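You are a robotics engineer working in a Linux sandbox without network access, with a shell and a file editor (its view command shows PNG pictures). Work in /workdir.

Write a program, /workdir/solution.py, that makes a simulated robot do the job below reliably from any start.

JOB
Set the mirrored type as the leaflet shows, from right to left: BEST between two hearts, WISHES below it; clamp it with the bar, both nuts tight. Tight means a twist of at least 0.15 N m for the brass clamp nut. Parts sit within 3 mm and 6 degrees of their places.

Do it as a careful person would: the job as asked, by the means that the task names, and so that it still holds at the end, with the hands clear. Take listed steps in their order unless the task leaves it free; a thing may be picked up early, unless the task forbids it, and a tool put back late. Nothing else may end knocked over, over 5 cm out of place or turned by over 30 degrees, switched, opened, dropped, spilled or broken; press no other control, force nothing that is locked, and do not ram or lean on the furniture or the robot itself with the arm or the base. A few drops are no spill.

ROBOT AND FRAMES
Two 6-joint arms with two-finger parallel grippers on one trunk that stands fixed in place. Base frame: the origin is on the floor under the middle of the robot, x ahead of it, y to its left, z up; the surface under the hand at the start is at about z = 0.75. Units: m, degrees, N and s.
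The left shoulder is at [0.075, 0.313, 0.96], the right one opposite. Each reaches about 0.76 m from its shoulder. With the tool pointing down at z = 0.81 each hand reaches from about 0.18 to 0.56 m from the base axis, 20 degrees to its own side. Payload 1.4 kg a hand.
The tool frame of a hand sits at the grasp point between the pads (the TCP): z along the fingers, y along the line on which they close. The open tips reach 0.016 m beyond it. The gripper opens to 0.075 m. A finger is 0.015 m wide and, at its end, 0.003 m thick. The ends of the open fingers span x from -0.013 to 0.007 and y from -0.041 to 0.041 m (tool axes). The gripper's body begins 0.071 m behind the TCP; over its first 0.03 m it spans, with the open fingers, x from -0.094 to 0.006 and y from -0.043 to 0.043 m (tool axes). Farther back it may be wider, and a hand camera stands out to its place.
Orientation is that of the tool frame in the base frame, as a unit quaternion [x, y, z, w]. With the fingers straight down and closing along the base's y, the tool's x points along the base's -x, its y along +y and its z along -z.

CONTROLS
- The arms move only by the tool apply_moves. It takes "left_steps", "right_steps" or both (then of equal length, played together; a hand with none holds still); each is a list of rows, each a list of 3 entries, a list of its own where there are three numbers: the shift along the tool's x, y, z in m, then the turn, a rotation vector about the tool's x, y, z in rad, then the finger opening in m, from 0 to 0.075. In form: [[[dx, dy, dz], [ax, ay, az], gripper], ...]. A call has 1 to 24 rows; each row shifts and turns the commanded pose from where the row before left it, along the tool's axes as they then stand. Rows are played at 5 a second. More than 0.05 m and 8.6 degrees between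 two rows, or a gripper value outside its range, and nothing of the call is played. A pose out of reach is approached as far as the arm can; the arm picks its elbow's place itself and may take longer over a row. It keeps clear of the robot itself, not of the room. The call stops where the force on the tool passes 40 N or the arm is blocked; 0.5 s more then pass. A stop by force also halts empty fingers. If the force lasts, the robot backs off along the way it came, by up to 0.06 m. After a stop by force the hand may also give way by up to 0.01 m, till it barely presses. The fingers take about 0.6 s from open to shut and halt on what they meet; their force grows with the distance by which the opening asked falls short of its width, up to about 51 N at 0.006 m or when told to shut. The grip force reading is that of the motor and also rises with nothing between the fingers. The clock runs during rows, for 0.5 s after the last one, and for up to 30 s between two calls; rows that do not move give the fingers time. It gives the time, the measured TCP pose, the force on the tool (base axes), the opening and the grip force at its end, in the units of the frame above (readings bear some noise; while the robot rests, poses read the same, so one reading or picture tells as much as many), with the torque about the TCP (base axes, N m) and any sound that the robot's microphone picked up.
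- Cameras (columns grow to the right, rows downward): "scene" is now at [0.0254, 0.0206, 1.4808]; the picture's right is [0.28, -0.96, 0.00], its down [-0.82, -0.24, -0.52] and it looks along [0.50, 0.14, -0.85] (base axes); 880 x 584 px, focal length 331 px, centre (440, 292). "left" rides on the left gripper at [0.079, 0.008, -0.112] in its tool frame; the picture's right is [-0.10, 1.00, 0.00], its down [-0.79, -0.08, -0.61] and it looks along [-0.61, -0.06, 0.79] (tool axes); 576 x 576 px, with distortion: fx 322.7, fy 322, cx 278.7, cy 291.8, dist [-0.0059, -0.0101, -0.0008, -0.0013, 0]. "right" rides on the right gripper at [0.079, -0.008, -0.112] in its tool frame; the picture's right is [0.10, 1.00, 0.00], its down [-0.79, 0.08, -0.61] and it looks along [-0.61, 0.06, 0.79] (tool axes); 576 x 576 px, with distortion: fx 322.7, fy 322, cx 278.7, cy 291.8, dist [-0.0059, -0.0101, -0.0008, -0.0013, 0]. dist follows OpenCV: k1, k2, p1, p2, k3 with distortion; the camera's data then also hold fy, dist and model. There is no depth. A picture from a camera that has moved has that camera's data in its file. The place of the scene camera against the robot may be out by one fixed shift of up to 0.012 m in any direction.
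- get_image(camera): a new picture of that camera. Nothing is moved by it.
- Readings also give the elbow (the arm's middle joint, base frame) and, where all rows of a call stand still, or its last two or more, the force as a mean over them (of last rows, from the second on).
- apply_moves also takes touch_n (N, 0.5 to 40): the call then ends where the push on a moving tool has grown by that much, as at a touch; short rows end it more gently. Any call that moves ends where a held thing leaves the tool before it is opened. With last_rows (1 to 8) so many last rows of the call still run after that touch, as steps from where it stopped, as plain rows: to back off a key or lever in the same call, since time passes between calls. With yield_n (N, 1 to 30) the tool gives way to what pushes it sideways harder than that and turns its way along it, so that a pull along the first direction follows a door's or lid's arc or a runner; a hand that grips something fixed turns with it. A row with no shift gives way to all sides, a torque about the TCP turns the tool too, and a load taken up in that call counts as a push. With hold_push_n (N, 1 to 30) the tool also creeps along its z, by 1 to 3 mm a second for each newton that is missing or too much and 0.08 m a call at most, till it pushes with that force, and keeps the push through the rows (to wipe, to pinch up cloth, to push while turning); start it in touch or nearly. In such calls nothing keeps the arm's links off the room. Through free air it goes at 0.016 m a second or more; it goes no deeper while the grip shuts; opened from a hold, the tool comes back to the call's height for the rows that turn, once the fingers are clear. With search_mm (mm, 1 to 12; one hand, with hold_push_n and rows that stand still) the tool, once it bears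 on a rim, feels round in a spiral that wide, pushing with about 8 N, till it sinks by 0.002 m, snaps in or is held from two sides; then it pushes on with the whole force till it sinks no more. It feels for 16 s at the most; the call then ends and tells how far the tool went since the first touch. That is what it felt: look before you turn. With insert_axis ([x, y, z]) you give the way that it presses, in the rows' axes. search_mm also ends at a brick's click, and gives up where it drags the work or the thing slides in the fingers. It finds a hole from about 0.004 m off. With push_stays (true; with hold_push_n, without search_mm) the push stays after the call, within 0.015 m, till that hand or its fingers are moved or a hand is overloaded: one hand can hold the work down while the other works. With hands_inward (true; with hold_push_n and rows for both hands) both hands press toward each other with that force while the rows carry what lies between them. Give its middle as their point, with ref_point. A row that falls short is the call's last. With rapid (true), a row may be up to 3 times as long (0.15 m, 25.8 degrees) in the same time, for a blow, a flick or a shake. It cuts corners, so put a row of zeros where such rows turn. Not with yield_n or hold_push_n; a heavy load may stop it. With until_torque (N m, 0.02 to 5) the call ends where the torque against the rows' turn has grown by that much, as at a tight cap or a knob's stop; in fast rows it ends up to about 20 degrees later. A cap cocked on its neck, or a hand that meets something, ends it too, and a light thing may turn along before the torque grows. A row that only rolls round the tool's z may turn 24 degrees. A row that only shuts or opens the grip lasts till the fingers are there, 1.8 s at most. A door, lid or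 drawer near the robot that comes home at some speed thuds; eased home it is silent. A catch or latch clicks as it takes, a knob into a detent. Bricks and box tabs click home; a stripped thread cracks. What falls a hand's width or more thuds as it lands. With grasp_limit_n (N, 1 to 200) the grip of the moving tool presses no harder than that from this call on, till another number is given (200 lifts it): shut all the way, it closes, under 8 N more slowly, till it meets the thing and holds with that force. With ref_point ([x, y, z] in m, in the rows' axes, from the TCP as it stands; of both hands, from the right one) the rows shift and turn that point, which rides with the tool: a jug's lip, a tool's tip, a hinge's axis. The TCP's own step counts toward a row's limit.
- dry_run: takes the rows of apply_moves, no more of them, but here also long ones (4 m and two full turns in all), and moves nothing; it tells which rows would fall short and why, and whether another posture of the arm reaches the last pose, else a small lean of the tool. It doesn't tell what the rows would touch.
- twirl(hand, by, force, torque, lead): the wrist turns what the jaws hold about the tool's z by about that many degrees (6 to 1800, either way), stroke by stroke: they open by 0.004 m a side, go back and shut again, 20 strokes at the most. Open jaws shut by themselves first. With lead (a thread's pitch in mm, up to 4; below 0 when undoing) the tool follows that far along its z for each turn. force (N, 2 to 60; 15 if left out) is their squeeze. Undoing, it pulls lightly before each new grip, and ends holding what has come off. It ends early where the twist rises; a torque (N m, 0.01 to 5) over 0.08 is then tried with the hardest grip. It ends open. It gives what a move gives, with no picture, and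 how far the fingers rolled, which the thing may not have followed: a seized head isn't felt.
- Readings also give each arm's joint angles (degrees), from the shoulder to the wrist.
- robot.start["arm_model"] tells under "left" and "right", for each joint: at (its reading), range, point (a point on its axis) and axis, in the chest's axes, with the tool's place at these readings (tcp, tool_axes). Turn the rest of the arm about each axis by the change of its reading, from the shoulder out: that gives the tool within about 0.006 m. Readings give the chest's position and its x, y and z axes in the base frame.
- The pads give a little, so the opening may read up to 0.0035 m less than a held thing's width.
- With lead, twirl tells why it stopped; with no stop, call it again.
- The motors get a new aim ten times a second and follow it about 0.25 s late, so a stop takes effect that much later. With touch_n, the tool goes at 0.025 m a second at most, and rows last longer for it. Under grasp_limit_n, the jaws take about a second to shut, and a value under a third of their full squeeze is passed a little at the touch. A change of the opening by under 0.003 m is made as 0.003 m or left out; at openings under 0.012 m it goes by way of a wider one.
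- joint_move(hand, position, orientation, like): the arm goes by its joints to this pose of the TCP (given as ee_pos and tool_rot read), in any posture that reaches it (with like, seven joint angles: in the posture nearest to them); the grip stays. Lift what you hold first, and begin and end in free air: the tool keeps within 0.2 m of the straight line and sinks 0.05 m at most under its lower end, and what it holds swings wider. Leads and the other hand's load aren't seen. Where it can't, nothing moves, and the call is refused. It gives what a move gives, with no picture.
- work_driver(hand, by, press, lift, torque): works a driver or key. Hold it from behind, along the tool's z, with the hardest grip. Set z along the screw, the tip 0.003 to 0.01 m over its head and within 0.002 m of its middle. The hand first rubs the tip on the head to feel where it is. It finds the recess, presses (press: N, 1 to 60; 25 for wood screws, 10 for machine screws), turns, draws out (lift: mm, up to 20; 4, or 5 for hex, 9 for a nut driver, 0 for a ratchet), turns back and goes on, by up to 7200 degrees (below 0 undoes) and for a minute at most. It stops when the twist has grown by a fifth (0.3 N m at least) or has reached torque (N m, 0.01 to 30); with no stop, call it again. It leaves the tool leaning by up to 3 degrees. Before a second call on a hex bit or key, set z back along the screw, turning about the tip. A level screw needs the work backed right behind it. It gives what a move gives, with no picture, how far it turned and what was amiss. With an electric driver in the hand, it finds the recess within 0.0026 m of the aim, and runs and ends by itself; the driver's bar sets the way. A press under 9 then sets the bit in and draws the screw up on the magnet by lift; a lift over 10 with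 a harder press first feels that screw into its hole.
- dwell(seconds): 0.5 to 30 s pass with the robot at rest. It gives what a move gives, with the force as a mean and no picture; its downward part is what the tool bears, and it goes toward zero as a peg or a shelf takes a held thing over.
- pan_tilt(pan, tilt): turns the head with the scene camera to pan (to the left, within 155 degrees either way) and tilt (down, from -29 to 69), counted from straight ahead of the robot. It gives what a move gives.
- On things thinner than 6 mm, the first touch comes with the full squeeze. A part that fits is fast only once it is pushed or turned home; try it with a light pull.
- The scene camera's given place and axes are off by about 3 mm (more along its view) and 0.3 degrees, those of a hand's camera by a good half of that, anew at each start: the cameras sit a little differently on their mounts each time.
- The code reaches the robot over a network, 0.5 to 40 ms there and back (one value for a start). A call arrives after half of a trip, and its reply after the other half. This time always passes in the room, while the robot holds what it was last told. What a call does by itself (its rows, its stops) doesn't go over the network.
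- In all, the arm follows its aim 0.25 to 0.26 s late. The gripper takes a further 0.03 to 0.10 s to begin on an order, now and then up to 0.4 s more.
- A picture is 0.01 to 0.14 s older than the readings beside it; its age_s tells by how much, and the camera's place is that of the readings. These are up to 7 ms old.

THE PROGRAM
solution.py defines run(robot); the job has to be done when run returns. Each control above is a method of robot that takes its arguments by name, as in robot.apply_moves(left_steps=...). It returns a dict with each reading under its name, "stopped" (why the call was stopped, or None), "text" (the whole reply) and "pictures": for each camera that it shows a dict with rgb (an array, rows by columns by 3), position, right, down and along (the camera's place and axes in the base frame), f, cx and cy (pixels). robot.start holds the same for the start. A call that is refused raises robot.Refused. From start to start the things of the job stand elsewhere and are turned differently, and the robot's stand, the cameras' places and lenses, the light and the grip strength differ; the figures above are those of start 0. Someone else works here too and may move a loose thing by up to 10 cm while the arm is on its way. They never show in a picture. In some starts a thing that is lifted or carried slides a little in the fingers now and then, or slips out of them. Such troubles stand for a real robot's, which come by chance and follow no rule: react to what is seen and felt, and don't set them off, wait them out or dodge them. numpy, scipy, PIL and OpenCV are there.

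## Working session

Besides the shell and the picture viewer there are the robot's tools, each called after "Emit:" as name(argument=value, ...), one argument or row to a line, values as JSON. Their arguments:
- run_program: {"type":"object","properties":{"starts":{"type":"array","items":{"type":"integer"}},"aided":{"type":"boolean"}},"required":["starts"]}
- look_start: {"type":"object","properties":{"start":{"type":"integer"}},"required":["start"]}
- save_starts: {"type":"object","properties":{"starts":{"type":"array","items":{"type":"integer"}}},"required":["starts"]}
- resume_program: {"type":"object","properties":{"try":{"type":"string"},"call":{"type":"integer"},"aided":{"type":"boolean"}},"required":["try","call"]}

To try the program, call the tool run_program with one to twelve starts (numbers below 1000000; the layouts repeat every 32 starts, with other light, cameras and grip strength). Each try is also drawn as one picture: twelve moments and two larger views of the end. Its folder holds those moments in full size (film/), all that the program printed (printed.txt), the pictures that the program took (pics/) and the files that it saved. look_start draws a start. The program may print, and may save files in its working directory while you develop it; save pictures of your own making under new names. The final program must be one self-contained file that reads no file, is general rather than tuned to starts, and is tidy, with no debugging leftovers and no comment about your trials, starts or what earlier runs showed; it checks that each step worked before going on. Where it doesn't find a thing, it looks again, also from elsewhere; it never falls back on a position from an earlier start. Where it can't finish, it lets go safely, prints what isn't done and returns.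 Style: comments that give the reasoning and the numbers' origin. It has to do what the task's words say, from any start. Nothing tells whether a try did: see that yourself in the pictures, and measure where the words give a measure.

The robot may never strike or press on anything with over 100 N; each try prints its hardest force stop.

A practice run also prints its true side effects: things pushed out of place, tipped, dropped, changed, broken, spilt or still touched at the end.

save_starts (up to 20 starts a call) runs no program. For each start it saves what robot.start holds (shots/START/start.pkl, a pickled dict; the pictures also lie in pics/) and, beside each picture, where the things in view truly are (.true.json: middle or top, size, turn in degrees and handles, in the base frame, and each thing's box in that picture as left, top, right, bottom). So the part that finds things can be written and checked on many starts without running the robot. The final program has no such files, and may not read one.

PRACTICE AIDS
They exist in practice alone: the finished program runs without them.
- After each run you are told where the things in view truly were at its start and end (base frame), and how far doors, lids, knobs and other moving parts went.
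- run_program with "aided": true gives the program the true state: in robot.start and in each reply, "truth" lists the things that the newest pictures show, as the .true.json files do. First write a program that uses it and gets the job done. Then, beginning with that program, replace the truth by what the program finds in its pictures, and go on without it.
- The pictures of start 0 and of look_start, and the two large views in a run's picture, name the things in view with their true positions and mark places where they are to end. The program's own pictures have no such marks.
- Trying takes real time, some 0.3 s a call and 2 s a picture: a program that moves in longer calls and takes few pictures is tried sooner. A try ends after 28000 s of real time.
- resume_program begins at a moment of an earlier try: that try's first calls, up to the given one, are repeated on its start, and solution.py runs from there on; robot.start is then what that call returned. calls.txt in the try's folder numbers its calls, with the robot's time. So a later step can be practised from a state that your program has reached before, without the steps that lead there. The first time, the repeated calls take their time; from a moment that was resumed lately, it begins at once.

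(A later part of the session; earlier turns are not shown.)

```bash
cd /workdir && cat src/e_parts.py src/n_bar.py src/f_world.py && cat dev/x_main.py dev/devlog.py
```

```text
# ---------------------------------------------------------------- the loose parts
# Sizes (mm) were fitted to close pictures. A block's frame lies in its middle: z toward the letter,
# x the letter's up. Its foot sticks out along x, and the bar clamps it there.

FOOT_TOP, BODY_TOP, LETTER_TOP, FOOT_HALF, BODY_HALF, WIDTH_HALF = -7, 14.1, 15, 14.9, 11, 10

# The mirrored letters as traced from above, "right,up" in mm; further outlines are holes.
LETTERS = {
    "heart": ["0,5 -2,6.8 -4.5,7.6 -7.2,6.3 -8.65,3.35 -7.8,.4 0,-7.6 7.8,.4 8.65,3.35 7.2,6.3 4.5,7.6 2,6.8"],
    "B": ["8.2,9.4 -2,9.4 -5.4,8.3 -6.9,6.2 -7.1,4 -6.3,2.1 -4.4,.6 -7,-.9 -8.2,-3.3 -8.1,-5.5 -7,-7.4 -5,-8.7 "
          "-2.2,-9.4 8.2,-9.4", "4.4,1.8 -.8,1.8 -2.7,2.5 -3.3,4.2 -2.8,5.9 -1,6.6 4.4,6.6",
          "4.4,-6.6 -1.6,-6.6 -3.6,-5.8 -4.4,-3.8 -3.7,-1.8 -1.8,-1 4.4,-1"],
    "E": ["7.7,9.4 -7.1,9.4 -7.1,6.6 3.8,6.6 3.8,1.6 -6.3,1.6 -6.3,-1.3 3.8,-1.3 3.8,-6.6 -7.7,-6.6 -7.7,-9.4 7.7,-9.4"],
    "S": ["-1.5,9.4 -4.2,8.8 -6.4,7.1 -7.3,4.9 -3.8,4.4 -2.1,6.4 .9,6.8 2.8,6.2 3.6,4.4 2.5,2.7 -3.9,1 -6.3,-.4 "
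          "-7.8,-3 -7.4,-6.2 -5.7,-8.1 -3.2,-9.2 1.9,-9.4 5,-8.5 7,-6.8 8,-4.6 4.4,-4 2.6,-6.3 -.6,-6.7 -3.3,-5.8 "
          "-4.1,-3.9 -2.6,-2 3.2,-.5 5.6,.7 7.2,3.3 6.8,6.6 5.1,8.3 2.3,9.3"],
    "T": ["8.1,9.4 -8.1,9.4 -8.1,6.6 -1.9,6.6 -1.9,-9.4 1.9,-9.4 1.9,6.6 8.1,6.6"],
    "W": ["-8.8,9.4 -5.4,-9.4 -2.4,-9.4 0,4.5 2.4,-9.4 5.4,-9.4 8.8,9.4 6.2,9.4 3.8,-4.5 1.3,9.4 -1.3,9.4 -3.8,-4.5 "
          "-6.2,9.4"],
    "I": ["1.9,9.4 -1.9,9.4 -1.9,-9.4 1.9,-9.4"],
    "H": ["-4.2,9.4 -8,9.4 -8,-9.4 -4.2,-9.4 -4.2,-1.25 4.2,-1.25 4.2,-9.4 8,-9.4 8,9.4 4.2,9.4 4.2,1.9 -4.2,1.9"],
    "A": ["2.2,9.4 -2.2,9.4 -8.8,-9.4 -5.2,-9.4 -3.6,-4.6 3.6,-4.6 5.2,-9.4 8.8,-9.4", "0,6 2.5,-1.7 -2.5,-1.7"],
    "F": ["6.9,9.4 -7,9.4 -7,6.5 3.1,6.5 3.1,.4 -6.7,.4 -6.7,-2.5 3.1,-2.5 3.1,-9.4 6.9,-9.4"],
    "N": ["8,9.4 3.6,9.4 -4.6,-4.4 -4.6,9.4 -8,9.4 -8,-9.4 -3.5,-9.4 4.6,4.6 4.6,-9.4 8,-9.4"],
}
OUTLINES = {name: [np.array([[float(up), -float(right), LETTER_TOP] for right, up in (p.split(",") for p in text.split())]) * MM
                   for text in texts] for name, texts in LETTERS.items()}
LETTER_EDGES = {name: np.concatenate([edge_points(outline, DARKER, 2 * MM) for outline in outlines])
                for name, outlines in OUTLINES.items()}
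HALF_TURN, FLIP = pose(about(EZ, 180)), pose(about(EX, 180))


def ring(radius, z, count, kind=ANY):
    turn = np.arange(count) * 2 * np.pi / count
    c, s, flat = np.cos(turn), np.sin(turn), 0 * turn
    return np.column_stack([c * radius * MM, s * radius * MM, flat + z * MM, np.sign(z) * -s, np.sign(z) * c, flat, flat + kind])


def block_outline(step):
    profile = [(FOOT_HALF, -15), (FOOT_HALF, FOOT_TOP), (BODY_HALF, FOOT_TOP), (BODY_HALF, BODY_TOP)]
    profile += [(-x, z) for x, z in reversed(profile)]
    ends = np.array([[(x, y, z) for x, z in profile] for y in (-WIDTH_HALF, WIDTH_HALF)]) * MM
    return np.concatenate([edge_points(end, ANY, step, trim=0.8 * MM) for end in ends]
                          + [edge_points(pair, ANY, step, False, 1 * MM) for pair in zip(*ends)])


# Two faces that the fingers can take: the closing line, the faces' middle and distance, the lean about
# that line from which the part safely falls into its first stance, how far beside the middle the
# fingers may lie, and the cost of a poor hold.
Jaw = collections.namedtuple("Jaw", "closing middle width lean aside cost")


class Part:
    """A loose thing. Its kind gives
    shape, hull:  its boxes and its outermost points;
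    fine, coarse: its edges;
    warmth:       the least log(red / blue) that it shows under any light;
    stances:      how it can lie, each with the turn after which it looks the same;
    jaws, depths: where it is gripped, and how far the fingertips pass a jaw's middle, the best first;
    asides, tips: how far they lie beside it, and by how much the closing line may be tipped."""

    glyph, evidence, merit, home = None, 0.0, 1.0, False
    asides, tips = (0, 3, -3), (0,)
    screens = ()      # boxes that may hide some of it

    def __init__(self, T):
        self.pose = T

    @property
    def boxes(self):
        return placed(self.pose, self.shape)

    @property
    def name(self):
        return (self.glyph + " " if self.glyph else "") + type(self).__name__.lower()

    @classmethod
    def visible(cls, edges, eye):
        return in_sight(edges[:, :3], eye, cls.shape)

    def own_edges(self, eye):
        return self.fine[self.visible(self.fine, eye)]

    def edges(self, eye):
        """Those that show to an eye at this place in the part's frame."""
        own = self.own_edges(eye)
        return own[in_sight(own[:, :3], eye, placed(inv(self.pose), self.screens))] if self.screens else own


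class Block(Part):
    shape = [box((-FOOT_HALF, -WIDTH_HALF, -15), (FOOT_HALF, WIDTH_HALF, FOOT_TOP)),
             box((-BODY_HALF, -WIDTH_HALF, -15), (BODY_HALF, WIDTH_HALF, BODY_TOP))]
    hull = corners(shape)
    fine, coarse, warmth = block_outline(2 * MM), block_outline(4.5 * MM), 0.25
    # Upright, on its T-shaped side, on its front (leaning on foot and top edge), on its letter.
    stances = [(np.eye(3), 180), (about(EX, 90), 360), (about(EY, 100.4), 360), (about(EX, 180), 180)]
    # It tips over at 35 degrees about x and at 46 about y.
    jaws = [Jaw(EX, 3.6 * EZ, 22, 20, 9, 0), Jaw(EY, 0 * EZ, 20, 30, 3, 0), Jaw(EZ, 0 * EZ, 30, 0, 3, 0.5),
            Jaw(EX, -11 * EZ, 29.8, 20, 3, 0.4)]
    depths, asides = (7, 3, 0), (0, 3, -3, 6, -6, -9)

    def own_edges(self, eye):
        own = super().own_edges(eye)
        if self.glyph is None or unit(eye - EZ * LETTER_TOP * MM)[2] < 0.3:
            return own
        # The letter is raised and dark all over: on the camera's side its outline is that of its base.
        letter = LETTER_EDGES[self.glyph].copy()
        letter[(np.cross(letter[:, 3:6], EZ) * (eye - letter[:, :3])).sum(1) > 0, 2] = BODY_TOP * MM
        # The face's own rim is so close to the letter that the two would be mistaken from afar.
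        return np.concatenate([own[(own[:, 2] < (BODY_TOP - 0.1) * MM) | (np.linalg.norm(eye) < 0.165)], letter])


class Nut(Part):
    """A knurled disc of 24 mm, with its axis along z. Four boxes stand in for it. It is 10 mm high with
    the collar on its underside, and takes the thread only with that collar down."""
    shape = [(pose(about(EZ, turn)), np.array([11.1, 4.6, 5]) * MM) for turn in (0, 45, 90, 135)]
    hull = np.concatenate([ring(12, z, 24)[:, :3] for z in (-5, 5)])
    fine = np.concatenate([ring(11.15, 5, 36), ring(11.6, -2.3, 36), ring(3.1, 5, 12), ring(3.1, -5, 12)])
    coarse, warmth = fine[::2], 0.8
    stances = [(np.eye(3), 0), (about(EX, 180), 0), (about(EX, 90), 360)]
    jaws, depths = [Jaw(about(EZ, turn) @ EX, 0 * EZ, 24, 40, 3, 0) for turn in range(0, 180, 15)], (3, 1, -1)
    rise = 0.0      # mm that the fingers keep higher when they turn it, after they have met the bar
    twists = ()     # N m, as read while it was turned

    @property
    def twist(self):
        """What it has withstood three times."""
        return sorted((0.0, 0.0, 0.0, *self.twists))[-3]

    def weigh(self, evidence):
        """Adds evidence that the frame's z points away from the collar. Returns the frame's turn that makes it so."""
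        total = np.clip(self.evidence + evidence, -6, 6)
        self.evidence = abs(total)
        return FLIP if total < 0 else np.eye(4)

    @classmethod
    def visible(cls, edges, eye):
        way = unit(eye - edges[:, :3])
        from_side = (way[..., :2] * unit(edges[:, :2])).sum(-1) > 0
        return (way[..., 2] * np.sign(edges[:, 2]) > 0.15) | (from_side & (np.hypot(*edges[:, :2].T) > 5 * MM))


BAR_GRIP = 92      # from the bar's middle; the fingers have room only beyond the rows' ends, at 70
OTHER_END = pose(about(EZ, 180), [0, -2 * BAR_GRIP * MM, 0])


def bar_outline():
    """Only the rounded ends tell where the bar lies lengthwise, so their points lie closer. The holes
    are left out, as their two rims are mistaken for each other."""
    end = np.array([(9.45, 116.7), (8.6, 118.8), (6.45, 119.7), (-6.45, 119.7), (-8.6, 118.8), (-9.45, 116.7)])
    edges = []
    for sign, z in itertools.product((1, -1), (-3.8, 3.8)):
        rim = np.column_stack([sign * np.vstack([end, -end[0]]) - [0, BAR_GRIP], np.full(7, z)]) * MM
        edges += [edge_points(rim[:6], ANY, 1 * MM, False), edge_points(rim[5:], ANY, 4 * MM, False)]
    return np.concatenate(edges)


class Bar(Part):
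    """240 by 19 by 8 mm, less its bevels. Its frame lies where it is gripped, y toward the nearer end."""
    shape = [box((-9.45, -119.7 - BAR_GRIP, -3.8), (9.45, 119.7 - BAR_GRIP, 3.8))]
    hull = np.array([(x, y - BAR_GRIP, z) for x in (-10, 10) for y in range(-120, 121, 10) for z in (-4, 4)]) * MM
    fine = coarse = bar_outline()
    stances = [(np.eye(3), 360)]
    # It may lie so far ahead that only a hand that leans forward reaches it.
    jaws, depths, asides, tips = [Jaw(EX, 0 * EZ, 19.2, 0, 0, 0)], (4, 2), (0,), (0, 4, -4, 8, -8, 12, -12, 16, -16, 20, -20)
# ---------------------------------------------------------------- the bar
# It is held near one end. That end's hole goes over its stud first, whose tapered tip finds it from
# 1.7 mm off. As the bar is then levelled, the rows of type lead the other hole to its stud.

STUD_HEIGHT = (STUD_TOP_Z - CHASE_Z) / MM
NEAR_HOLE = np.array([0, STUD_Y / MM - BAR_GRIP, -4]) * MM
BAR_SEAT = 2                                           # mm; its underside lies on the blocks' feet


def spot_bar(view, world):
    """Where the head's camera may show the bar, a dark red strip: the pixels of its two ends."""
    outline = rectangle(11 * MM, 120 * MM, 0)
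    edges = np.concatenate([edge_points(outline, kind, 10 * MM) for kind in (DARKER, REDDER)])
    guesses = [world.chase @ pose(about(EZ, yaw), [x, y, 0]) for x in (-0.14, -0.02, 0.1) for y in np.arange(-0.24, 0.25, 0.12)
               for yaw in range(0, 180, 3)]
    T = search_picture(view, guesses, 26, lambda eye: edges)[0]
    return view.project(apply(T, [[0, 0.12, 0], [0, -0.12, 0]]))


def bar_between(a, b):
    along = unit(a - b)
    across = unit(np.cross(along, EZ))
    return pose(np.stack([across, along, np.cross(across, along)], 1), (a + b) / 2 + along * BAR_GRIP * MM)


def fit_bar(views, world, starts):
    """The bar that fits these close views best, with its support as its merit."""
    views = [view.without([one for part in world.parts for one in part.boxes if one[0][2, 3] > starts[0][2, 3]]) for view in views]
    for view in views:
        trace(view)
    bars = [Bar(T) for T in starts]
    for bar in bars:
        bar.pose = fit_pose(views, bar.edges, bar.pose, loose(8, 4), (10, 7, 5, 3, 2))[0]
    bar = max(bars, key=lambda bar: support(bar, views))
    bar.pose = slid(views, bar.pose, 40)
    bar.merit = refine(bar, views)
    # If it lies level, its height is known better from what it lies on: the rests, the board or the desk.
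    ends = apply(bar.pose, [[0, 0, 0], OTHER_END[:3, 3]])
    for z in (CHASE_Z, BOARD_Z + 4 * MM, DESK_Z + 4 * MM):
        if np.abs(ends[:, 2] - z).max() < 4 * MM:
            bar.pose = bar_between(*(ends * [1, 1, 0] + z * EZ))
            bar.merit = refine(bar, views, loose((3, 3, 0.1), (0.05, 0.05, 2)))
    return bar


def over_studs(side, height, tilt=0.0, aside=(0, 0), twist=0.0):
    """The bar's pose in the chase's frame: the nearer hole so many mm over the chase's top and beside
    the stud on this side, and the far end raised by tilt degrees."""
    R = about(EZ, twist + 90 * (1 - side)) @ about(EX, -tilt)
    return pose(R, np.array([aside[0], side * STUD_Y / MM + aside[1], height]) * MM - R @ NEAR_HOLE)


def laying_costs(hands, world, bar):
    """Of each grip for laying the bar. Fingers that come tipped don't always turn it square, and its
    hole then binds on the stud, so it had better be put down nearer and taken again."""
    seats = [world.chase @ over_studs(side, BAR_SEAT + 1) for side in (1, -1)]
    costs = np.min([grip_costs(hands, world, bar, T, 6 * MM) for T in seats], 0)
    costs += 1.5 * obliqueness(hands[0], seats[0] @ GRIPS[Bar].tools) ** 2
    return np.repeat(costs[..., ::len(Bar.tips)], len(Bar.tips), -1) + 0.3 * np.abs(np.tile(Bar.tips, len(Bar.depths)))


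def next_aim(missed, spread):
    """Where to come down next, in mm beside a stud, after missing it at these places: the likeliest
    spot, if the aim is only good to that spread along x and y."""
    places = square(7, 0.5)

    def finds(at):
        return np.exp(-((places - at) ** 2).sum(-1) / 1.7 ** 2)

    chance = np.exp(-0.5 * ((places / spread) ** 2).sum(1)) * np.prod([1 - 0.85 * finds(at) for at in missed], 0)
    return places[np.argmax(finds(places[:, None]) @ chance)]


def lay_bar(hand, world):
    bar = hand.part
    side = min((1, -1), key=lambda s: strain(hand, (world.chase @ over_studs(s, BAR_SEAT) @ hand.grip)[None])[0])

    def tool(*where):
        return world.seen @ over_studs(side, *where) @ hand.grip

    def pressing(push, *where):
        return hand.bearing(tool(*where), apply(world.seen @ over_studs(side, *where), NEAR_HOLE), -push * EZ)

    def hole():
        return apply(inv(world.seen) @ hand.pose @ inv(hand.grip), NEAR_HOLE) / MM - [0, side * STUD_Y / MM, 0]

    def note_(tag):
        rel = inv(world.seen) @ hand.pose @ inv(hand.grip)
        dbg('   ' + tag, (apply(rel, NEAR_HOLE) - [0, side * STUD_Y, 0]) * 1000, (apply(rel @ OTHER_END, NEAR_HOLE) + [0, side * STUD_Y, 0]) * 1000, np.degrees(rotvec(over_studs(side, 0)[:3, :3].T @ rel[:3, :3])), hand.opening, truth(hand, 'bar'))

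    hand.travel(tool(STUD_HEIGHT + 22, 8), world)
    missed = []
    for _ in range(12):
        aside = next_aim(missed, (1.6, 1.8))
        for height in (15, 9):
            hand.steer(tool(STUD_HEIGHT + height, 8, aside))
        view = hand.look()
        dbg('   held', check_held(hand, view, world))
        see_chase(view, world, hand)
        hand.steer(tool(STUD_HEIGHT + 3, 8, aside))
        note_('hover')
        hand.play([pressing(push, height, 8, aside) for push, height in ((0, 22), (0, 20), (0.5, 18), (1, 17), (2, 16), (2, 16))])
        note_('land')
        feel_range(hand, max(0.0, hole()[2] - STUD_HEIGHT - 0.5))
        missed.append(hole()[:2])
        if hole()[2] < STUD_HEIGHT - 1.5:
            hand.play([pressing(2, height, tilt) for height, tilt in ((14, 7), (12, 6), (10, 5), (8, 4), (6, 3), (4, 2), (2, 1), (2, 0), (2, 0))])
            note_('level')
            hand.play([pressing(4, 2, tilt, (0, 0), twist) for tilt, twist in ((-1, 1.5), (-1, -1.5), (-1, 0), (0, 0), (0, 0))])
            note_('press')
            if hole()[2] < STUD_HEIGHT / 2 + 2:      # what is left, it falls once it is let go
                break
        hand.go(hand.biased(tool(STUD_HEIGHT + 22, 8)), shift=0.01)
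    else:
        raise Failure("the bar didn't go over its stud")
    bar.pose, bar.home = world.chase @ over_studs(side, BAR_SEAT), True
    world.parts.append(bar)
    let_go(hand, hand.width, 6 * MM)
# ---------------------------------------------------------------- what stands on the desk

class World:
    """The parts, and the fixed things as they were measured from the chase's top, in mm."""

    def __init__(self, chase):
        self.chase, self.parts = chase, []
        self.seen = chase      # as a hand's camera last showed it; the loose board may creep a little
        self.unseen = []       # where parts may lie that aren't known yet
        self.doubts = []       # where a part was thought to be that a close look didn't bear out
        desk, board, studs = ((z - CHASE_Z) / MM for z in (DESK_Z, BOARD_Z, STUD_TOP_Z))
        self.ground = placed(chase, [box((-600, -900, -200), (600, 900, desk)), box((-65, -330, -200), (125, 330, board))])
        self.studs = placed(chase, [box((-3, y - 3, 0), (3, y + 3, studs)) for y in (-STUD_Y / MM, STUD_Y / MM)])
        brackets = [box((26 * x, 105 * y, -50), (53 * x, 133 * y, 0)) for x in (-1, 1) for y in (-1, 1)]
        self.frame = placed(chase, brackets + [box((-45, -125, -50), (45, 125, 0))])
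        # Behind the board: the leaflet, which leans back by 28 degrees, a box, an organiser and pens.
        leaflet = placed(pose(about(EY, 28), [0.135, 0, desk * MM]), [box((0, 172, -50), (100, 600, 305))])
        self.behind = placed(chase, leaflet + [box((225, -70, -50), (500, 172, 70)), box((178, -240, -50), (500, -140, 85)),
                                               box((205, -700, -50), (500, -70, 150))])
        self.rests = placed(chase, [box((78, y - 5, board), (114, y + 5, -4)) for y in (-60, 60)])
        # What shows edges in a picture without being a loose part: solid things, and the outlines of
        # the board and of the desk's front, and the board's label.
        self.scenery = (self.studs + self.rests + placed(chase, [box((-54, -134, board), (54, 134, 0)),
                                                                 box((-61, 248, board), (-46, 325, board))]))
        outlines = [rectangle(0.095, 0.33, z * MM, 0.03) for z in (board, desk)] + [rectangle(0.3, 0.9, desk * MM, 0.045)]
        self.lines = [apply(chase, np.linspace(a, b, 30)) for outline in outlines for a, b in zip(outline, np.roll(outline, 1, 0))]

    @property
    def type(self):
        """The blocks that are set, by pocket."""
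        return {part.pocket: part for part in self.parts if isinstance(part, Block) and part.home}

    @property
    def type_boxes(self):
        return [one for k in self.type for one in placed(self.seen @ seat(k), Block.shape)]

    def floor(self, points):
        """The height of what lies under each point."""
        local = apply(inv(self.chase), points)[..., :2]

        def within(middle, half):
            return (np.abs(local - middle[:2]) < half).all(-1)

        on_type = np.any([within(POCKETS[k], 0.012) for k in self.type] + [within(EZ, 0)], 0)
        return np.select([on_type, within(EZ, CHASE_HALF), within(0.03 * EX, (0.095, 0.33))], [TYPE_TOP_Z, CHASE_Z, BOARD_Z], DESK_Z)

    def boxes(self, but=()):
        return (self.ground + self.studs + self.rests + self.frame + self.behind + self.unseen
                + [one for part in self.parts if part not in but for one in part.boxes])

    def clearance(self, tools, gap, but=(), carried=None, limit=0.03):
        """For each of the tool poses (n, 4, 4), the least distance that the hand has to spare.
        carried are further points in tool axes."""
        points, keep = gripper_points(gap)
        if carried is not None:
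            points, keep = np.concatenate([points, carried]), np.append(keep, np.full(len(carried), 2 * MM))
        spread = points @ tools[:, :3, :3].transpose(0, 2, 1) + tools[:, None, :3, 3]
        return (gaps(spread, self.boxes(but), limit) - keep).min(1)
import traceback
def _prepare(self):
    H,C=dev_setup(self.robot,{h.name:h for h in self.hands});self.world=World(C);_JOB.append(self)
Job.prepare=_prepare
def _with_cp(name,label):
    f=getattr(Job,name)
    def g(self,*a):
        r=f(self,*a)
        if r is not False: checkpoint(self,label+''.join(str(x) for x in a))
        return r
    setattr(Job,name,g)
for _n,_l in (('survey','survey'),('set_type','type'),('lay_bar','bar'),('screw','screw')): _with_cp(_n,_l)
_run=run
_print=print
def run(robot):
    global print
    print=lambda *a,**k: _print(*a,**k) if k else (_print(*a),_print('>>',*a,file=_TXT))
    try:
        if robot.start['clock']>1:
            job=dev_restore(robot);st=job.stage
            try:
                if st.startswith(('survey','fill')): job.set_type()
                if st.startswith(('survey','fill','type')): job.lay_bar()
                job.tighten();print('DONE')
            except Failure as e: print('GAVE UP',e)
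            job.finish()
        else: _run(robot)
    except Exception: dbg(traceback.format_exc());raise
import pickle, builtins
_LOG=[];_JOB=[]
_TXT=open('dev.txt','w',buffering=1)
def dbg(*a):
    with np.printoptions(precision=2,suppress=True,linewidth=200): print(*a,file=_TXT)
_look=Hand.look
_vinit=View.__init__;_RGB=[None]
def _vi(self,p,*a): _vinit(self,p,*a);_RGB[0]=np.asarray(p['rgb'])
View.__init__=_vi
def _logged_look(self,*a,**k):
    v=_look(self,*a,**k)
    v.index=len(_LOG)
    rec=dict(hand=self.name,camera=v.camera.copy(),tool=v.tool.copy(),given=v.given,q=v.q,gap=self.opening,errors=self.errors.copy(),mount=self.mount,focal=v.focal,centre=v.centre,dist=v.dist,tag=getattr(self,'tag',''),clock=self.reply['clock'],truth=self.reply.get('truth'))
    if _JOB: rec['parts']=[(type(p).__name__,p.pose.copy(),p.glyph) for p in _JOB[0].world.parts]+([(type(self.part).__name__,v.tool@inv(self.grip),self.part.glyph)] if self.part is not None else [])
    if _JOB: rec['seen']=_JOB[0].world.seen
    rec['grip']=self.grip if self.part is not None else None;rec['width']=self.width
    _LOG.append(None)
    rec['png']=cv2.imencode('.png',_RGB[0][:400,:,::-1],[cv2.IMWRITE_PNG_COMPRESSION,1])[1]
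    with open('views.pkl','ab') as f: pickle.dump(rec,f)
    rec.pop('png')
    return v
Hand.look=_logged_look
import os
def dev_job(robot):
    job=Job(robot);H,C=dev_setup(robot,{h.name:h for h in job.hands});job.world=World(C);_JOB.append(job)
    return job
def dev_setup(robot,H=None):
    """calibration cached per start"""
    key='/workdir/dev/cache/%s.pkl'%'_'.join('%.4f'%x for x in list(robot.start['pictures']['left']['position'])+list(robot.start['pictures']['scene']['position']))
    H=H or {n:Hand(robot,n) for n in HANDS}
    for h in H.values(): h.play(h.swing(h.q,h.joints(h.parking)[0]));h.parked=True
    if os.path.exists(key):
        C,st=pickle.load(open(key,'rb'))
        for n in HANDS: H[n].errors,H[n].samples=st[n];H[n].margin=TRAVEL_MARGIN
    else:
        C=find_chase(robot)
        for h in H.values(): h.tag='calib'; calibrate(h,World(C)); h.park(World(C)); h.tag=''; dbg(h.name,len(h.samples),np.degrees(h.errors[:6]),h.errors[6:9]*1000,np.degrees(h.errors[9:12]),h.errors[12:15]*1000)
        pickle.dump((C,{n:(H[n].errors,H[n].samples) for n in HANDS}),open('cache_'+os.path.basename(key),'wb'))
    pickle.dump(dict(C=C),open('C.pkl','wb'))
    return H,C
_play=Hand.play
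def _logged_play(self,*a,**k):
    r=_play(self,*a,**k)
    with open('moves.pkl','ab') as f: pickle.dump(dict(hand=self.name,q=self.q,cmd=inverse(self.name,self.command)[0],F=self.reply[self.name+'_ft_force'],M=self.reply[self.name+'_ft_torque'],stopped=self.reply["stopped"],tag=getattr(self,'tag',''),clock=self.reply['clock'],gap=self.opening),f)
    return r
Hand.play=_logged_play

CH=np.array([(.455,.04),(.505,.04),(.505,-.01),(.505,-.11),(.505,.09),(.455,.09),(.555,-.06)])
def true_chase(C): return np.append(CH[np.argmin(np.linalg.norm(CH-C[:2,3],axis=1))],CHASE_Z)
def truth_of(hand,C,k,reach=.015):
    P=true_chase(C)+POCKETS[k]+[0,0,.009]
    tr=[t for t in hand.reply.get('truth') or [] if 'block' in t['name'] and 'centre' in t and np.linalg.norm(np.array(t['centre'])-P)<reach]
    return [(t['name'].split()[-3],((np.array(t['centre'])-P)*1000).round().astype(int).tolist(),t['tilt'],t['yaw']) for t in tr]
def note(hand,tag,chase,k):
    rel=inv(chase)@hand.pose@inv(hand.grip)
    tr=[t for t in truth_of(hand,chase,k,.04) if np.linalg.norm(np.array(t[1])-(rel[:3,3]-seat(k)[:3,3])*1000)<9]
    dbg('   '+tag.ljust(6),((apply(rel,CORNER)-POCKETS[k]-CORNER*[1,1,0])*1000).round(1),'rot',np.degrees(rotvec(rel[:3,:3])).round(1),*[('err',(np.array(t[1])-(rel[:3,3]-seat(k)[:3,3])*1000).round(1).tolist(),t[1:]) for t in tr])

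import types
def truth(hand,word):
    c=true_chase(_JOB[0].world.chase)
    return [(((np.array(t['centre'])-c)*1000).round().astype(int).tolist(),t['tilt'],t['yaw']) for t in hand.reply.get('truth') or [] if word in t['name'] and 'centre' in t]

def checkpoint(job,name):
    st=dict(hands=[{k:v for k,v in h.__dict__.items() if k not in('robot','blank','part','reply')}|dict(part=None if h.part is None else (type(h.part).__name__,h.part.__dict__)) for h in job.hands],
            parts=[(type(p).__name__,p.__dict__) for p in job.world.parts],searches=job.searches,name=name,C=job.world.chase,seen=job.world.seen,clock=max(h.reply['clock'] for h in job.hands),
            start={'pictures':{h.name:dict(f=h.blank.focal[0],fy=h.blank.focal[1],cx=h.blank.centre[0]+.5,cy=h.blank.centre[1]+.5,dist=h.blank.dist,right=h.blank.given[:3,0],down=h.blank.given[:3,1],along=h.blank.given[:3,2],position=h.blank.given[:3,3]) for h in job.hands},
                   **{h.name+'_ee_pos':h.blank.tool[:3,3] for h in job.hands},**{h.name+'_tool_rot':Rotation.from_matrix(h.blank.tool[:3,:3]).as_quat() for h in job.hands}})
    pickle.dump(st,open('cp_%s.pkl'%name,'wb'));dbg('CHECKPOINT',name,'t=%.1f'%st['clock'])
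def dev_restore(robot,force=None):
    import glob
    best=None
    for f in sorted(glob.glob('/workdir/runs/*/cp_*.pkl')):
        st=pickle.load(open(f,'rb'))
        if abs(st['clock']-robot.start['clock'])<.3 and all(np.linalg.norm(h['command'][:3,3]-robot.start[h['name']+'_ee_pos'])<.02 for h in st['hands']): best=st;dbg('restored',f)
    st=pickle.load(open(force,'rb')) if force else best
    for p in st['start']['pictures'].values(): p.setdefault('rgb',np.zeros((576,576,3),np.uint8))
    job=Job(types.SimpleNamespace(start=st['start']));job.robot=robot
    def mk(kind,d):
        p=globals()[kind](None);p.__dict__.update(d);return p
    W=job.world=World(st['C']);W.seen=st['seen'];W.parts=[mk(*p) for p in st['parts']]
    pickle.dump(dict(C=st['C']),open('C.pkl','wb'))
    for h,d in zip(job.hands,st['hands']):
        h.__dict__.update(d);h.robot=robot;h.reply=robot.start;h.part=None if d['part'] is None else mk(*d['part'])
        if not h.parked: job.busy=h
    job.searches=st.get('searches',1);job.stage=st.get('name')
    _JOB.append(job);return job
```

```bash
cd /workdir && cat src/g_hand.py src/h_setup.py src/z_run.py
```

```text
# ---------------------------------------------------------------- one arm with its hand and camera

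OPEN = 0.075
ROW_SHIFT, ROW_TURN = 0.045, 8.0      # a little under what a row may hold
CALL_ROWS = 24
BODY_ROW = 385                        # from here down a hand's camera shows the gripper's body
TRAVEL_MARGIN = 0.012                 # a moving arm lags and cuts corners by about a centimetre
FIRST_JOINT_LAG = np.radians(0.12)    # how far it stops short, from its readings
JOINT_SPRINGS = np.array([80, 80, 80, 10, 10, 10.0])      # N m a radian: force readings over the joints' lag
# dry_run refuses poses in which the hand's outermost points come nearer to the chest than this.
CHEST_FRONT, CHEST_HALF = 0.14, 0.40
BULK = np.array([(104, 0, -128), (92, 0, -105), (-94, 45, -55), (-94, -45, -55), (-44, 45, -130), (-44, -45, -130),
                 (-80, 0, -195), (-8, 0, -195)]) * MM


def nudge(x):
    return pose(rotation(x[3:6]), x[:3])


def hide_hand(view, gap, levels=((17, 0, -12), (-12, -22, -36, -62))):
    for side, part in itertools.product((-1, 1), levels):
        view.hide(apply(view.tool, finger_points(gap, side, part)), 4)


class Hand:
    """Takes and gives true poses. The readings differ from these by the joints' offsets and a
    shift of the arm's base, which are fitted to pictures of the chase."""

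    # Expected sizes: offsets of the six joints, the base's shift and turn, the camera's on its mount.
    ERROR_SIGMA = np.concatenate([np.radians([0.8, 0.8, 0.8, 4, 4, 4]), loose(15, 0.7), loose(1.2, 0.2)])

    def __init__(self, robot, name):
        self.robot, self.name = robot, name
        self.side = 1.0 if name == "left" else -1.0
        self.reply = robot.start
        self.command = read_pose(robot.start, name)
        self.blank = View(robot.start["pictures"][name], BODY_ROW)      # for its lens and what the hand hides
        self.blank.tool = self.command
        hide_hand(self.blank, OPEN)
        self.mount = inv(self.command) @ self.blank.given
        self.errors = np.zeros(18)
        self.samples = []
        self.gap = OPEN
        self.margin = 0.05
        self.bias = np.zeros(6)       # shift and turn of the command that bring the tool to its aim
        self.part = self.grip = None  # what the hand holds, and the tool's pose in that part's frame
        self.width = 0.0              # of that part between the fingers
        self.felt = False             # whether its range from the camera is known by touch
        self.failures = []            # tool poses at which it has failed to take a part
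        self.parking, self.parked = pose(tool_down(-20 * self.side), [0.27, 0.44 * self.side, 0.93]), False

    # ---- true poses and readings

    def base(self, errors):
        origin = pose(pos=ARM_BASE[self.name])
        return origin @ nudge(errors[6:12]) @ inv(origin)

    def true_pose(self, q, errors=None):
        errors = self.errors if errors is None else errors
        return self.base(errors) @ forward(self.name, q + errors[:6])

    def joints(self, T):
        """The readings that put the tool at true poses (..., 4, 4), and the room to the arm's limits."""
        q, room = inverse(self.name, inv(self.base(self.errors)) @ T)
        q = q - self.errors[:6]
        return q, np.minimum(room, np.degrees(np.minimum(q - JOINT_LOW, JOINT_HIGH - q).min(-1)))

    def room(self, T):
        """Also to the robot's own body, for which 3 mm count as a degree, and to the end of the real
        arm's reach, which the readings don't show. The errors cancel within 2 mm straight ahead of the
        shoulder, so what is left of them there is the shift of the head camera's frame."""
        points = BULK @ np.swapaxes(T[..., :3, :3], -1, -2) + T[..., None, :3, 3]
        ahead = np.maximum(points[..., 0] - CHEST_FRONT, np.abs(points[..., 1]) - CHEST_HALF).min(-1)
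        middle = pose(tool_down(0), ARM_BASE[self.name] + [0.39, 0, -0.11])
        shift = (self.true_pose(inverse(self.name, middle)[0]) - middle) * [0, 0, 0, 1]
        return np.min([self.joints(T)[1], inverse(self.name, T - shift)[1], ahead / (3 * MM)], 0)

    @property
    def q(self):
        return inverse(self.name, read_pose(self.reply, self.name))[0]

    @property
    def pose(self):
        return self.true_pose(self.q)

    @property
    def aim(self):
        """The true pose that is commanded."""
        return self.true_pose(inverse(self.name, self.command)[0])

    @property
    def camera_in_tool(self):
        return self.mount @ nudge(self.errors[12:])

    @property
    def opening(self):
        return self.reply[self.name + "_finger_gap"]

    @property
    def holding(self):
        return self.part is not None and abs(self.opening - self.width) < 5 * MM

    def look(self):
        view = View(self.robot.get_image(camera=self.name)["pictures"][self.name], BODY_ROW)
        view.q = inverse(self.name, view.given @ inv(self.mount))[0]
        view.tool = self.true_pose(view.q)
        view.camera = view.tool @ self.camera_in_tool
        hide_hand(view, self.opening)
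        return view

    def learn(self, view, seen, chase):
        """Refits the errors, given that the chase showed at the pose seen in this view."""
        self.samples.append((view.q, inv(view.camera) @ seen))

        def misses(errors):
            mount, out = self.mount @ nudge(errors[12:]), []
            for q, local in self.samples:
                off = inv(chase) @ self.true_pose(q, errors) @ mount @ local
                # The joints' play leaves about 1 mm and 0.25 degrees that no fixed error explains.
                out.append(np.concatenate([off[:3, 3] / MM, cv2.Rodrigues(off[:3, :3])[0].ravel() / np.radians(0.25)]))
            return np.array(out)

        for _ in range(3):
            miss = misses(self.errors)
            jacobian = np.stack([(misses(self.errors + 1e-5 * d) - miss).ravel() / 1e-5 for d in np.eye(18)], 1)
            weight = np.repeat(1 / (1 + (miss ** 2).mean(1) / 4), 6) if len(miss) > 3 else np.ones(miss.size)
            self.errors = self.errors - np.linalg.solve(
                (jacobian.T * weight) @ jacobian + np.diag(self.ERROR_SIGMA ** -2),
                (jacobian.T * weight) @ miss.ravel() + self.errors / self.ERROR_SIGMA ** 2)

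    # ---- moving

    def line(self, start, end, shift=ROW_SHIFT, turn=ROW_TURN):
        """The joints' readings along a straight way, one set a row."""
        count = int(max(1, np.ceil(distance(start, end) / shift), np.ceil(angle(start, end) / turn)))
        return list(self.joints(np.array([between(start, end, (k + 1) / count) for k in range(count)]))[0])

    def swing(self, a, b):
        """Rows in which each joint turns evenly from readings a to b, which never leaves the reach."""
        poses = [forward(self.name, a + (b - a) * k / 8) for k in range(9)]
        steps = list(zip(poses, poses[1:]))
        count = max(8 * max(max(distance(*s) / ROW_SHIFT, angle(*s) / ROW_TURN) for s in steps),
                    np.degrees(np.abs(b - a)[:4]).max() / ROW_TURN)
        count = int(np.ceil(count - 1e-3))
        return [a + (b - a) * (k + 1) / count for k in range(count)]

    def play(self, path, gap=None):
        """Plays joint readings as rows; a plain number among them is a row that only sets the opening.
        A stop is a failure."""
        self.gap, self.parked = self.gap if gap is None else gap, False
        steps, last = [], self.command
        for item in path if len(path) else [self.gap]:
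            if np.isscalar(item):
                self.gap = item
                steps.append((None, item))
                continue
            T = forward(self.name, item)
            count = int(max(1, np.ceil(distance(last, T) / 0.049), np.ceil(angle(last, T) / 8.4)))
            steps += [(between(last, T, (k + 1) / count), self.gap) for k in range(count)]
            last = T
        for first in range(0, len(steps), CALL_ROWS):
            rows, command = [], self.command
            for T, opening in steps[first:first + CALL_ROWS]:
                # Rows are rounded here, so that the command that is kept is the one that is played.
                step = np.eye(4) if T is None else inv(command) @ T
                shift, turn = step[:3, 3].round(4), rotvec(step[:3, :3]).round(3)
                rows.append([shift.tolist(), turn.tolist(), float(opening)])
                command = command @ pose(rotation(turn), shift)
            self.reply = self.robot.apply_moves(**{self.name + "_steps": rows})
            self.command = command
            why = self.reply["stopped"]
            if why or "out of reach" in self.reply["text"]:
                dbg('   STOP', why, self.reply[self.name + '_ft_torque'], '' if why else self.reply['text'][250:700])
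                self.resync()
                # A wrist that lags under a twist is reported as out of reach, too; then it still arrives.
                if not why and distance(command, self.command) < 0.015 and angle(command, self.command) < 5:
                    continue
                # A part that has just been let go may still be reported as leaving the fingers.
                if why and "left the tool" in why and self.part is None and self.gap > 0:
                    ahead = [q for q in path if not np.isscalar(q)]
                    return self.play(ahead[np.argmin([np.abs(q - self.q).max() for q in ahead]):] if ahead else [])
                raise Failure(f"the {self.name} hand was stopped: {why or 'a pose was out of its reach'}")

    def resync(self):
        """After a stop of either arm the robot's command isn't known; this sets it to where the tool is."""
        self.command = read_pose(self.reply, self.name)
        try:
            self.reply = self.robot.joint_move(hand=self.name, position=list(self.reply[self.name + "_ee_pos"]),
                                               orientation=list(self.reply[self.name + "_tool_rot"]),
                                               like=list(self.reply[self.name + "_joint angles"]))
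        except self.robot.Refused:
            pass

    def go(self, T, gap=None, shift=ROW_SHIFT):
        self.play(self.line(self.aim, T, shift), gap)

    def biased(self, T):
        return pose(rotation(self.bias[3:]) @ T[:3, :3], T[:3, 3] + self.bias[:3])

    def steer(self, T, gap=None, shift=0.01, by_way_of=()):
        """Goes to T in free air and learns the bias of the command. Weight and friction leave the
        tool up to a centimetre off, by much the same in steps of one direction. Returns how far
        over T the tool has come to rest."""
        stops = [self.aim] + [self.biased(stop) for stop in (*by_way_of, T)]
        path = [q for a, b in zip(stops, stops[1:]) for q in self.line(a, b, shift)]
        if by_way_of:
            path.insert(0, gap)
        else:      # the first joint hardly moves on the way down, so it is led by its friction's angle
            path[-1][0] += FIRST_JOINT_LAG * np.tanh((self.joints(T)[0][0] - self.q[0]) / np.radians(0.1))
        self.play(path, gap)
        now = self.pose
        self.bias = self.bias + 0.7 * np.concatenate([T[:3, 3] - now[:3, 3], rotvec(T[:3, :3] @ now[:3, :3].T)])
        return now[2, 3] - T[2, 3]

    def bearing(self, T, point, force):
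        """The command with which the tool stays at T while it presses with this force at this point."""
        q = self.joints(self.biased(T))[0]
        frames = joint_frames(self.name, q + self.errors[:6])
        torques = [(frame[:3, :3] @ axis) @ np.cross(point - frame[:3, 3], force) for frame, axis in zip(frames, JOINT_AXES)]
        return q + torques / JOINT_SPRINGS

    def raised(self, T, by, ahead):
        """Higher up and farther ahead, but drawn in toward the shoulder as far as the reach asks for."""
        inward = unit((ARM_BASE[self.name] - T[:3, 3]) * [1, 1, 0])
        ahead = np.clip(ahead - T[0, 3], 0, 0.1)
        options = np.array([shifted(T, by * (EZ + pull * inward) + ahead * EX) for pull in (0.0, 0.2, 0.5, 1.0)])
        return options[np.argmax(np.minimum(self.room(options), 8))]

    def route(self, T, world, gap):
        """The lowest way to T that keeps the margin, or else the one that comes nearest to it."""
        start, best = self.aim, (-np.inf, None)
        carried = None if self.part is None else apply(inv(self.grip), self.part.hull)
        low = min(start[2, 3], T[2, 3])
        for rise, ahead in itertools.product((0.0, 0.025, 0.05, 0.08, 0.12), (0.0, 0.36)):
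            ends = [self.raised(end, max(0.0, rise - 0.7 * (end[2, 3] - low)), ahead) for end in (start, T)]
            stops = self.joints(np.array([start] + ends + [T]))[0]
            fine = np.concatenate([np.linspace(a, b, 2 + int(np.degrees(np.abs(b - a) * [3, 3, 3, 2, 2, 1]).max() / 5))
                                   for a, b in zip(stops, stops[1:])])
            tools = np.array([self.true_pose(q) for q in fine])
            spare = world.clearance(tools, gap, carried=carried, limit=self.margin + 0.01)
            # Near its ends the way can't have more room than the ends themselves.
            steps = [np.linalg.norm(tools[:, :3, 3] - end[:3, 3], axis=1) for end in (start, T)]
            wanted = np.minimum(self.margin, np.minimum(spare[0] + 0.2 * steps[0], spare[-1] + 0.2 * steps[1]) - 2 * MM)
            room = self.room(np.concatenate([tools, ends]))
            merit = min(0.0, (spare - wanted).min(), (room.min() - min(4, room[0] - 0.5, self.room(T) - 0.5)) * MM)
            if merit > best[0]:
                best = merit, [q for a, b in zip(stops, stops[1:]) for q in self.swing(a, b)]
            if best[0] == 0:
                break
        if best[0] < -0.6 * self.margin:
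            raise Failure(f"there is no free way for the {self.name} hand")
        return best[1]

    def travel(self, T, world, gap=None):
        wide = self.opening if self.part is not None else max(self.gap, self.gap if gap is None else gap)
        self.bias = np.zeros(6)
        self.play(self.route(T, world, wide), gap)

    def park(self, world):
        if not self.parked:
            self.travel(self.parking, world)
            self.parked = True

    def viewpoint(self, target, R, away, lead=25.0):
        """The tool pose at which the camera sees the target from that far, lead degrees off the
        fingers' line; about 25 puts it in the free part of the picture, above the fingertips."""
        sight = R @ np.array([-np.sin(np.radians(lead)), 0.0, np.cos(np.radians(lead))])
        return pose(R, target - away * sight - R @ self.mount[:3, 3])
# ---------------------------------------------------------------- finding the chase, calibrating

HEAD_AIMS = ((0, 58), (15, 50), (-15, 50))      # pan and tilt


def levelled(T, z):
    return pose(about(EZ, heading(T[:3, 0])), [T[0, 3], T[1, 3], z])


def find_chase(robot):
    """With the head's camera. Its error of about a centimetre only shifts the frame of all that
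    follows, as the arms are then calibrated against the chase."""
    for pan, tilt in HEAD_AIMS:
        robot.pan_tilt(pan=pan, tilt=tilt)
        view = View(robot.get_image(camera="scene")["pictures"]["scene"])
        guesses = [pose(about(EZ, yaw), [x, y, CHASE_Z]) for x in np.arange(0.35, 0.66, 0.05)
                   for y in np.arange(-0.2, 0.21, 0.1) for yaw in range(-16, 17, 4)]
        fits = []
        for T in search_picture(view, guesses, 30):
            T[:3, 3] = view.on_plane(view.project(T[:3, 3]), CHASE_Z)
            fits.append(fit_pose([view], chase_edges(), levelled(T, CHASE_Z), loose((20, 20, 5), (0.3, 0.3, 5)), (3, 2, 2)))
        T, share, _ = max(fits, key=lambda f: f[1])
        if share > 0.55:
            return levelled(T, CHASE_Z)
    raise Failure("the chase was not found")


def calibrate(hand, world, looks=8):
    """Looks at the chase from postures that differ as much as they can in every joint."""
    chase = world.chase
    options = np.array([hand.viewpoint(apply(chase, [0, along * hand.side, 0]), tool_down(*turns), away, lead)
                        for turns in itertools.product(range(-150, 151, 30), (-10, 5, 20, 35), (-25, 0, 25))
                        for away, lead, along in ((0.18, 25, 0.03), (0.23, 22, 0.0), (0.23, 32, 0.04), (0.28, 30, 0.0))])
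    options = options[hand.room(options) > 8]
    spare = world.clearance(options, OPEN, limit=0.08)
    q = hand.joints(options)[0]
    q = q / q.std(0)
    novelty = 100.0 - np.linalg.norm(q - q.mean(0), axis=1)
    for _ in range(looks + 5):
        # Until the first pictures are in, the fingers may be 3 cm from where they are thought to be.
        hand.margin = 0.05 if len(hand.samples) < 2 else 0.025
        best = np.argmax(np.where(spare > hand.margin, novelty, -1))
        novelty = np.minimum(novelty, np.linalg.norm(q - q[best], axis=1))
        hand.travel(options[best], world)
        view = hand.look()
        # Before the first fit the camera may point 6 degrees off, which is 35 pixels.
        guesses = [chase @ pose(about(EZ, turn), [0, 0, dz]) for turn in (-6, -3, 0, 3, 6) for dz in (-0.015, 0, 0.015)]
        fits = [fit_pose([view], chase_edges(), T, loose(30, 10), (8, 6, 4, 3, 2, 2))
                for T in search_picture(view, guesses, 70)]
        seen, share, count = max(fits, key=lambda f: f[1])
        if share > 0.7 and count > 150:
            hand.learn(view, seen, chase)
        if len(hand.samples) == looks:
            break
    if len(hand.samples) < 5:
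        raise Failure(f"the {hand.name} camera didn't see the chase often enough")
    hand.margin = TRAVEL_MARGIN
def run(robot):
    job = Job(robot)
    steps = [("finding the chase", job.prepare), ("finding the parts", job.survey), ("setting the type", job.set_type),
             ("laying the bar", job.lay_bar), ("tightening the nuts", job.tighten)]
    try:
        while steps:
            steps[0][1]()
            steps.pop(0)
        print("The type is set and clamped, and both nuts are tight.")
    except (Failure, robot.Refused) as failure:
        print(f"Not done: {', '.join(name for name, _ in steps)} ({failure}).")
    try:
        job.finish()
    except (Failure, robot.Refused) as failure:
        print(f"Not done: clearing the hands ({failure}).")
```

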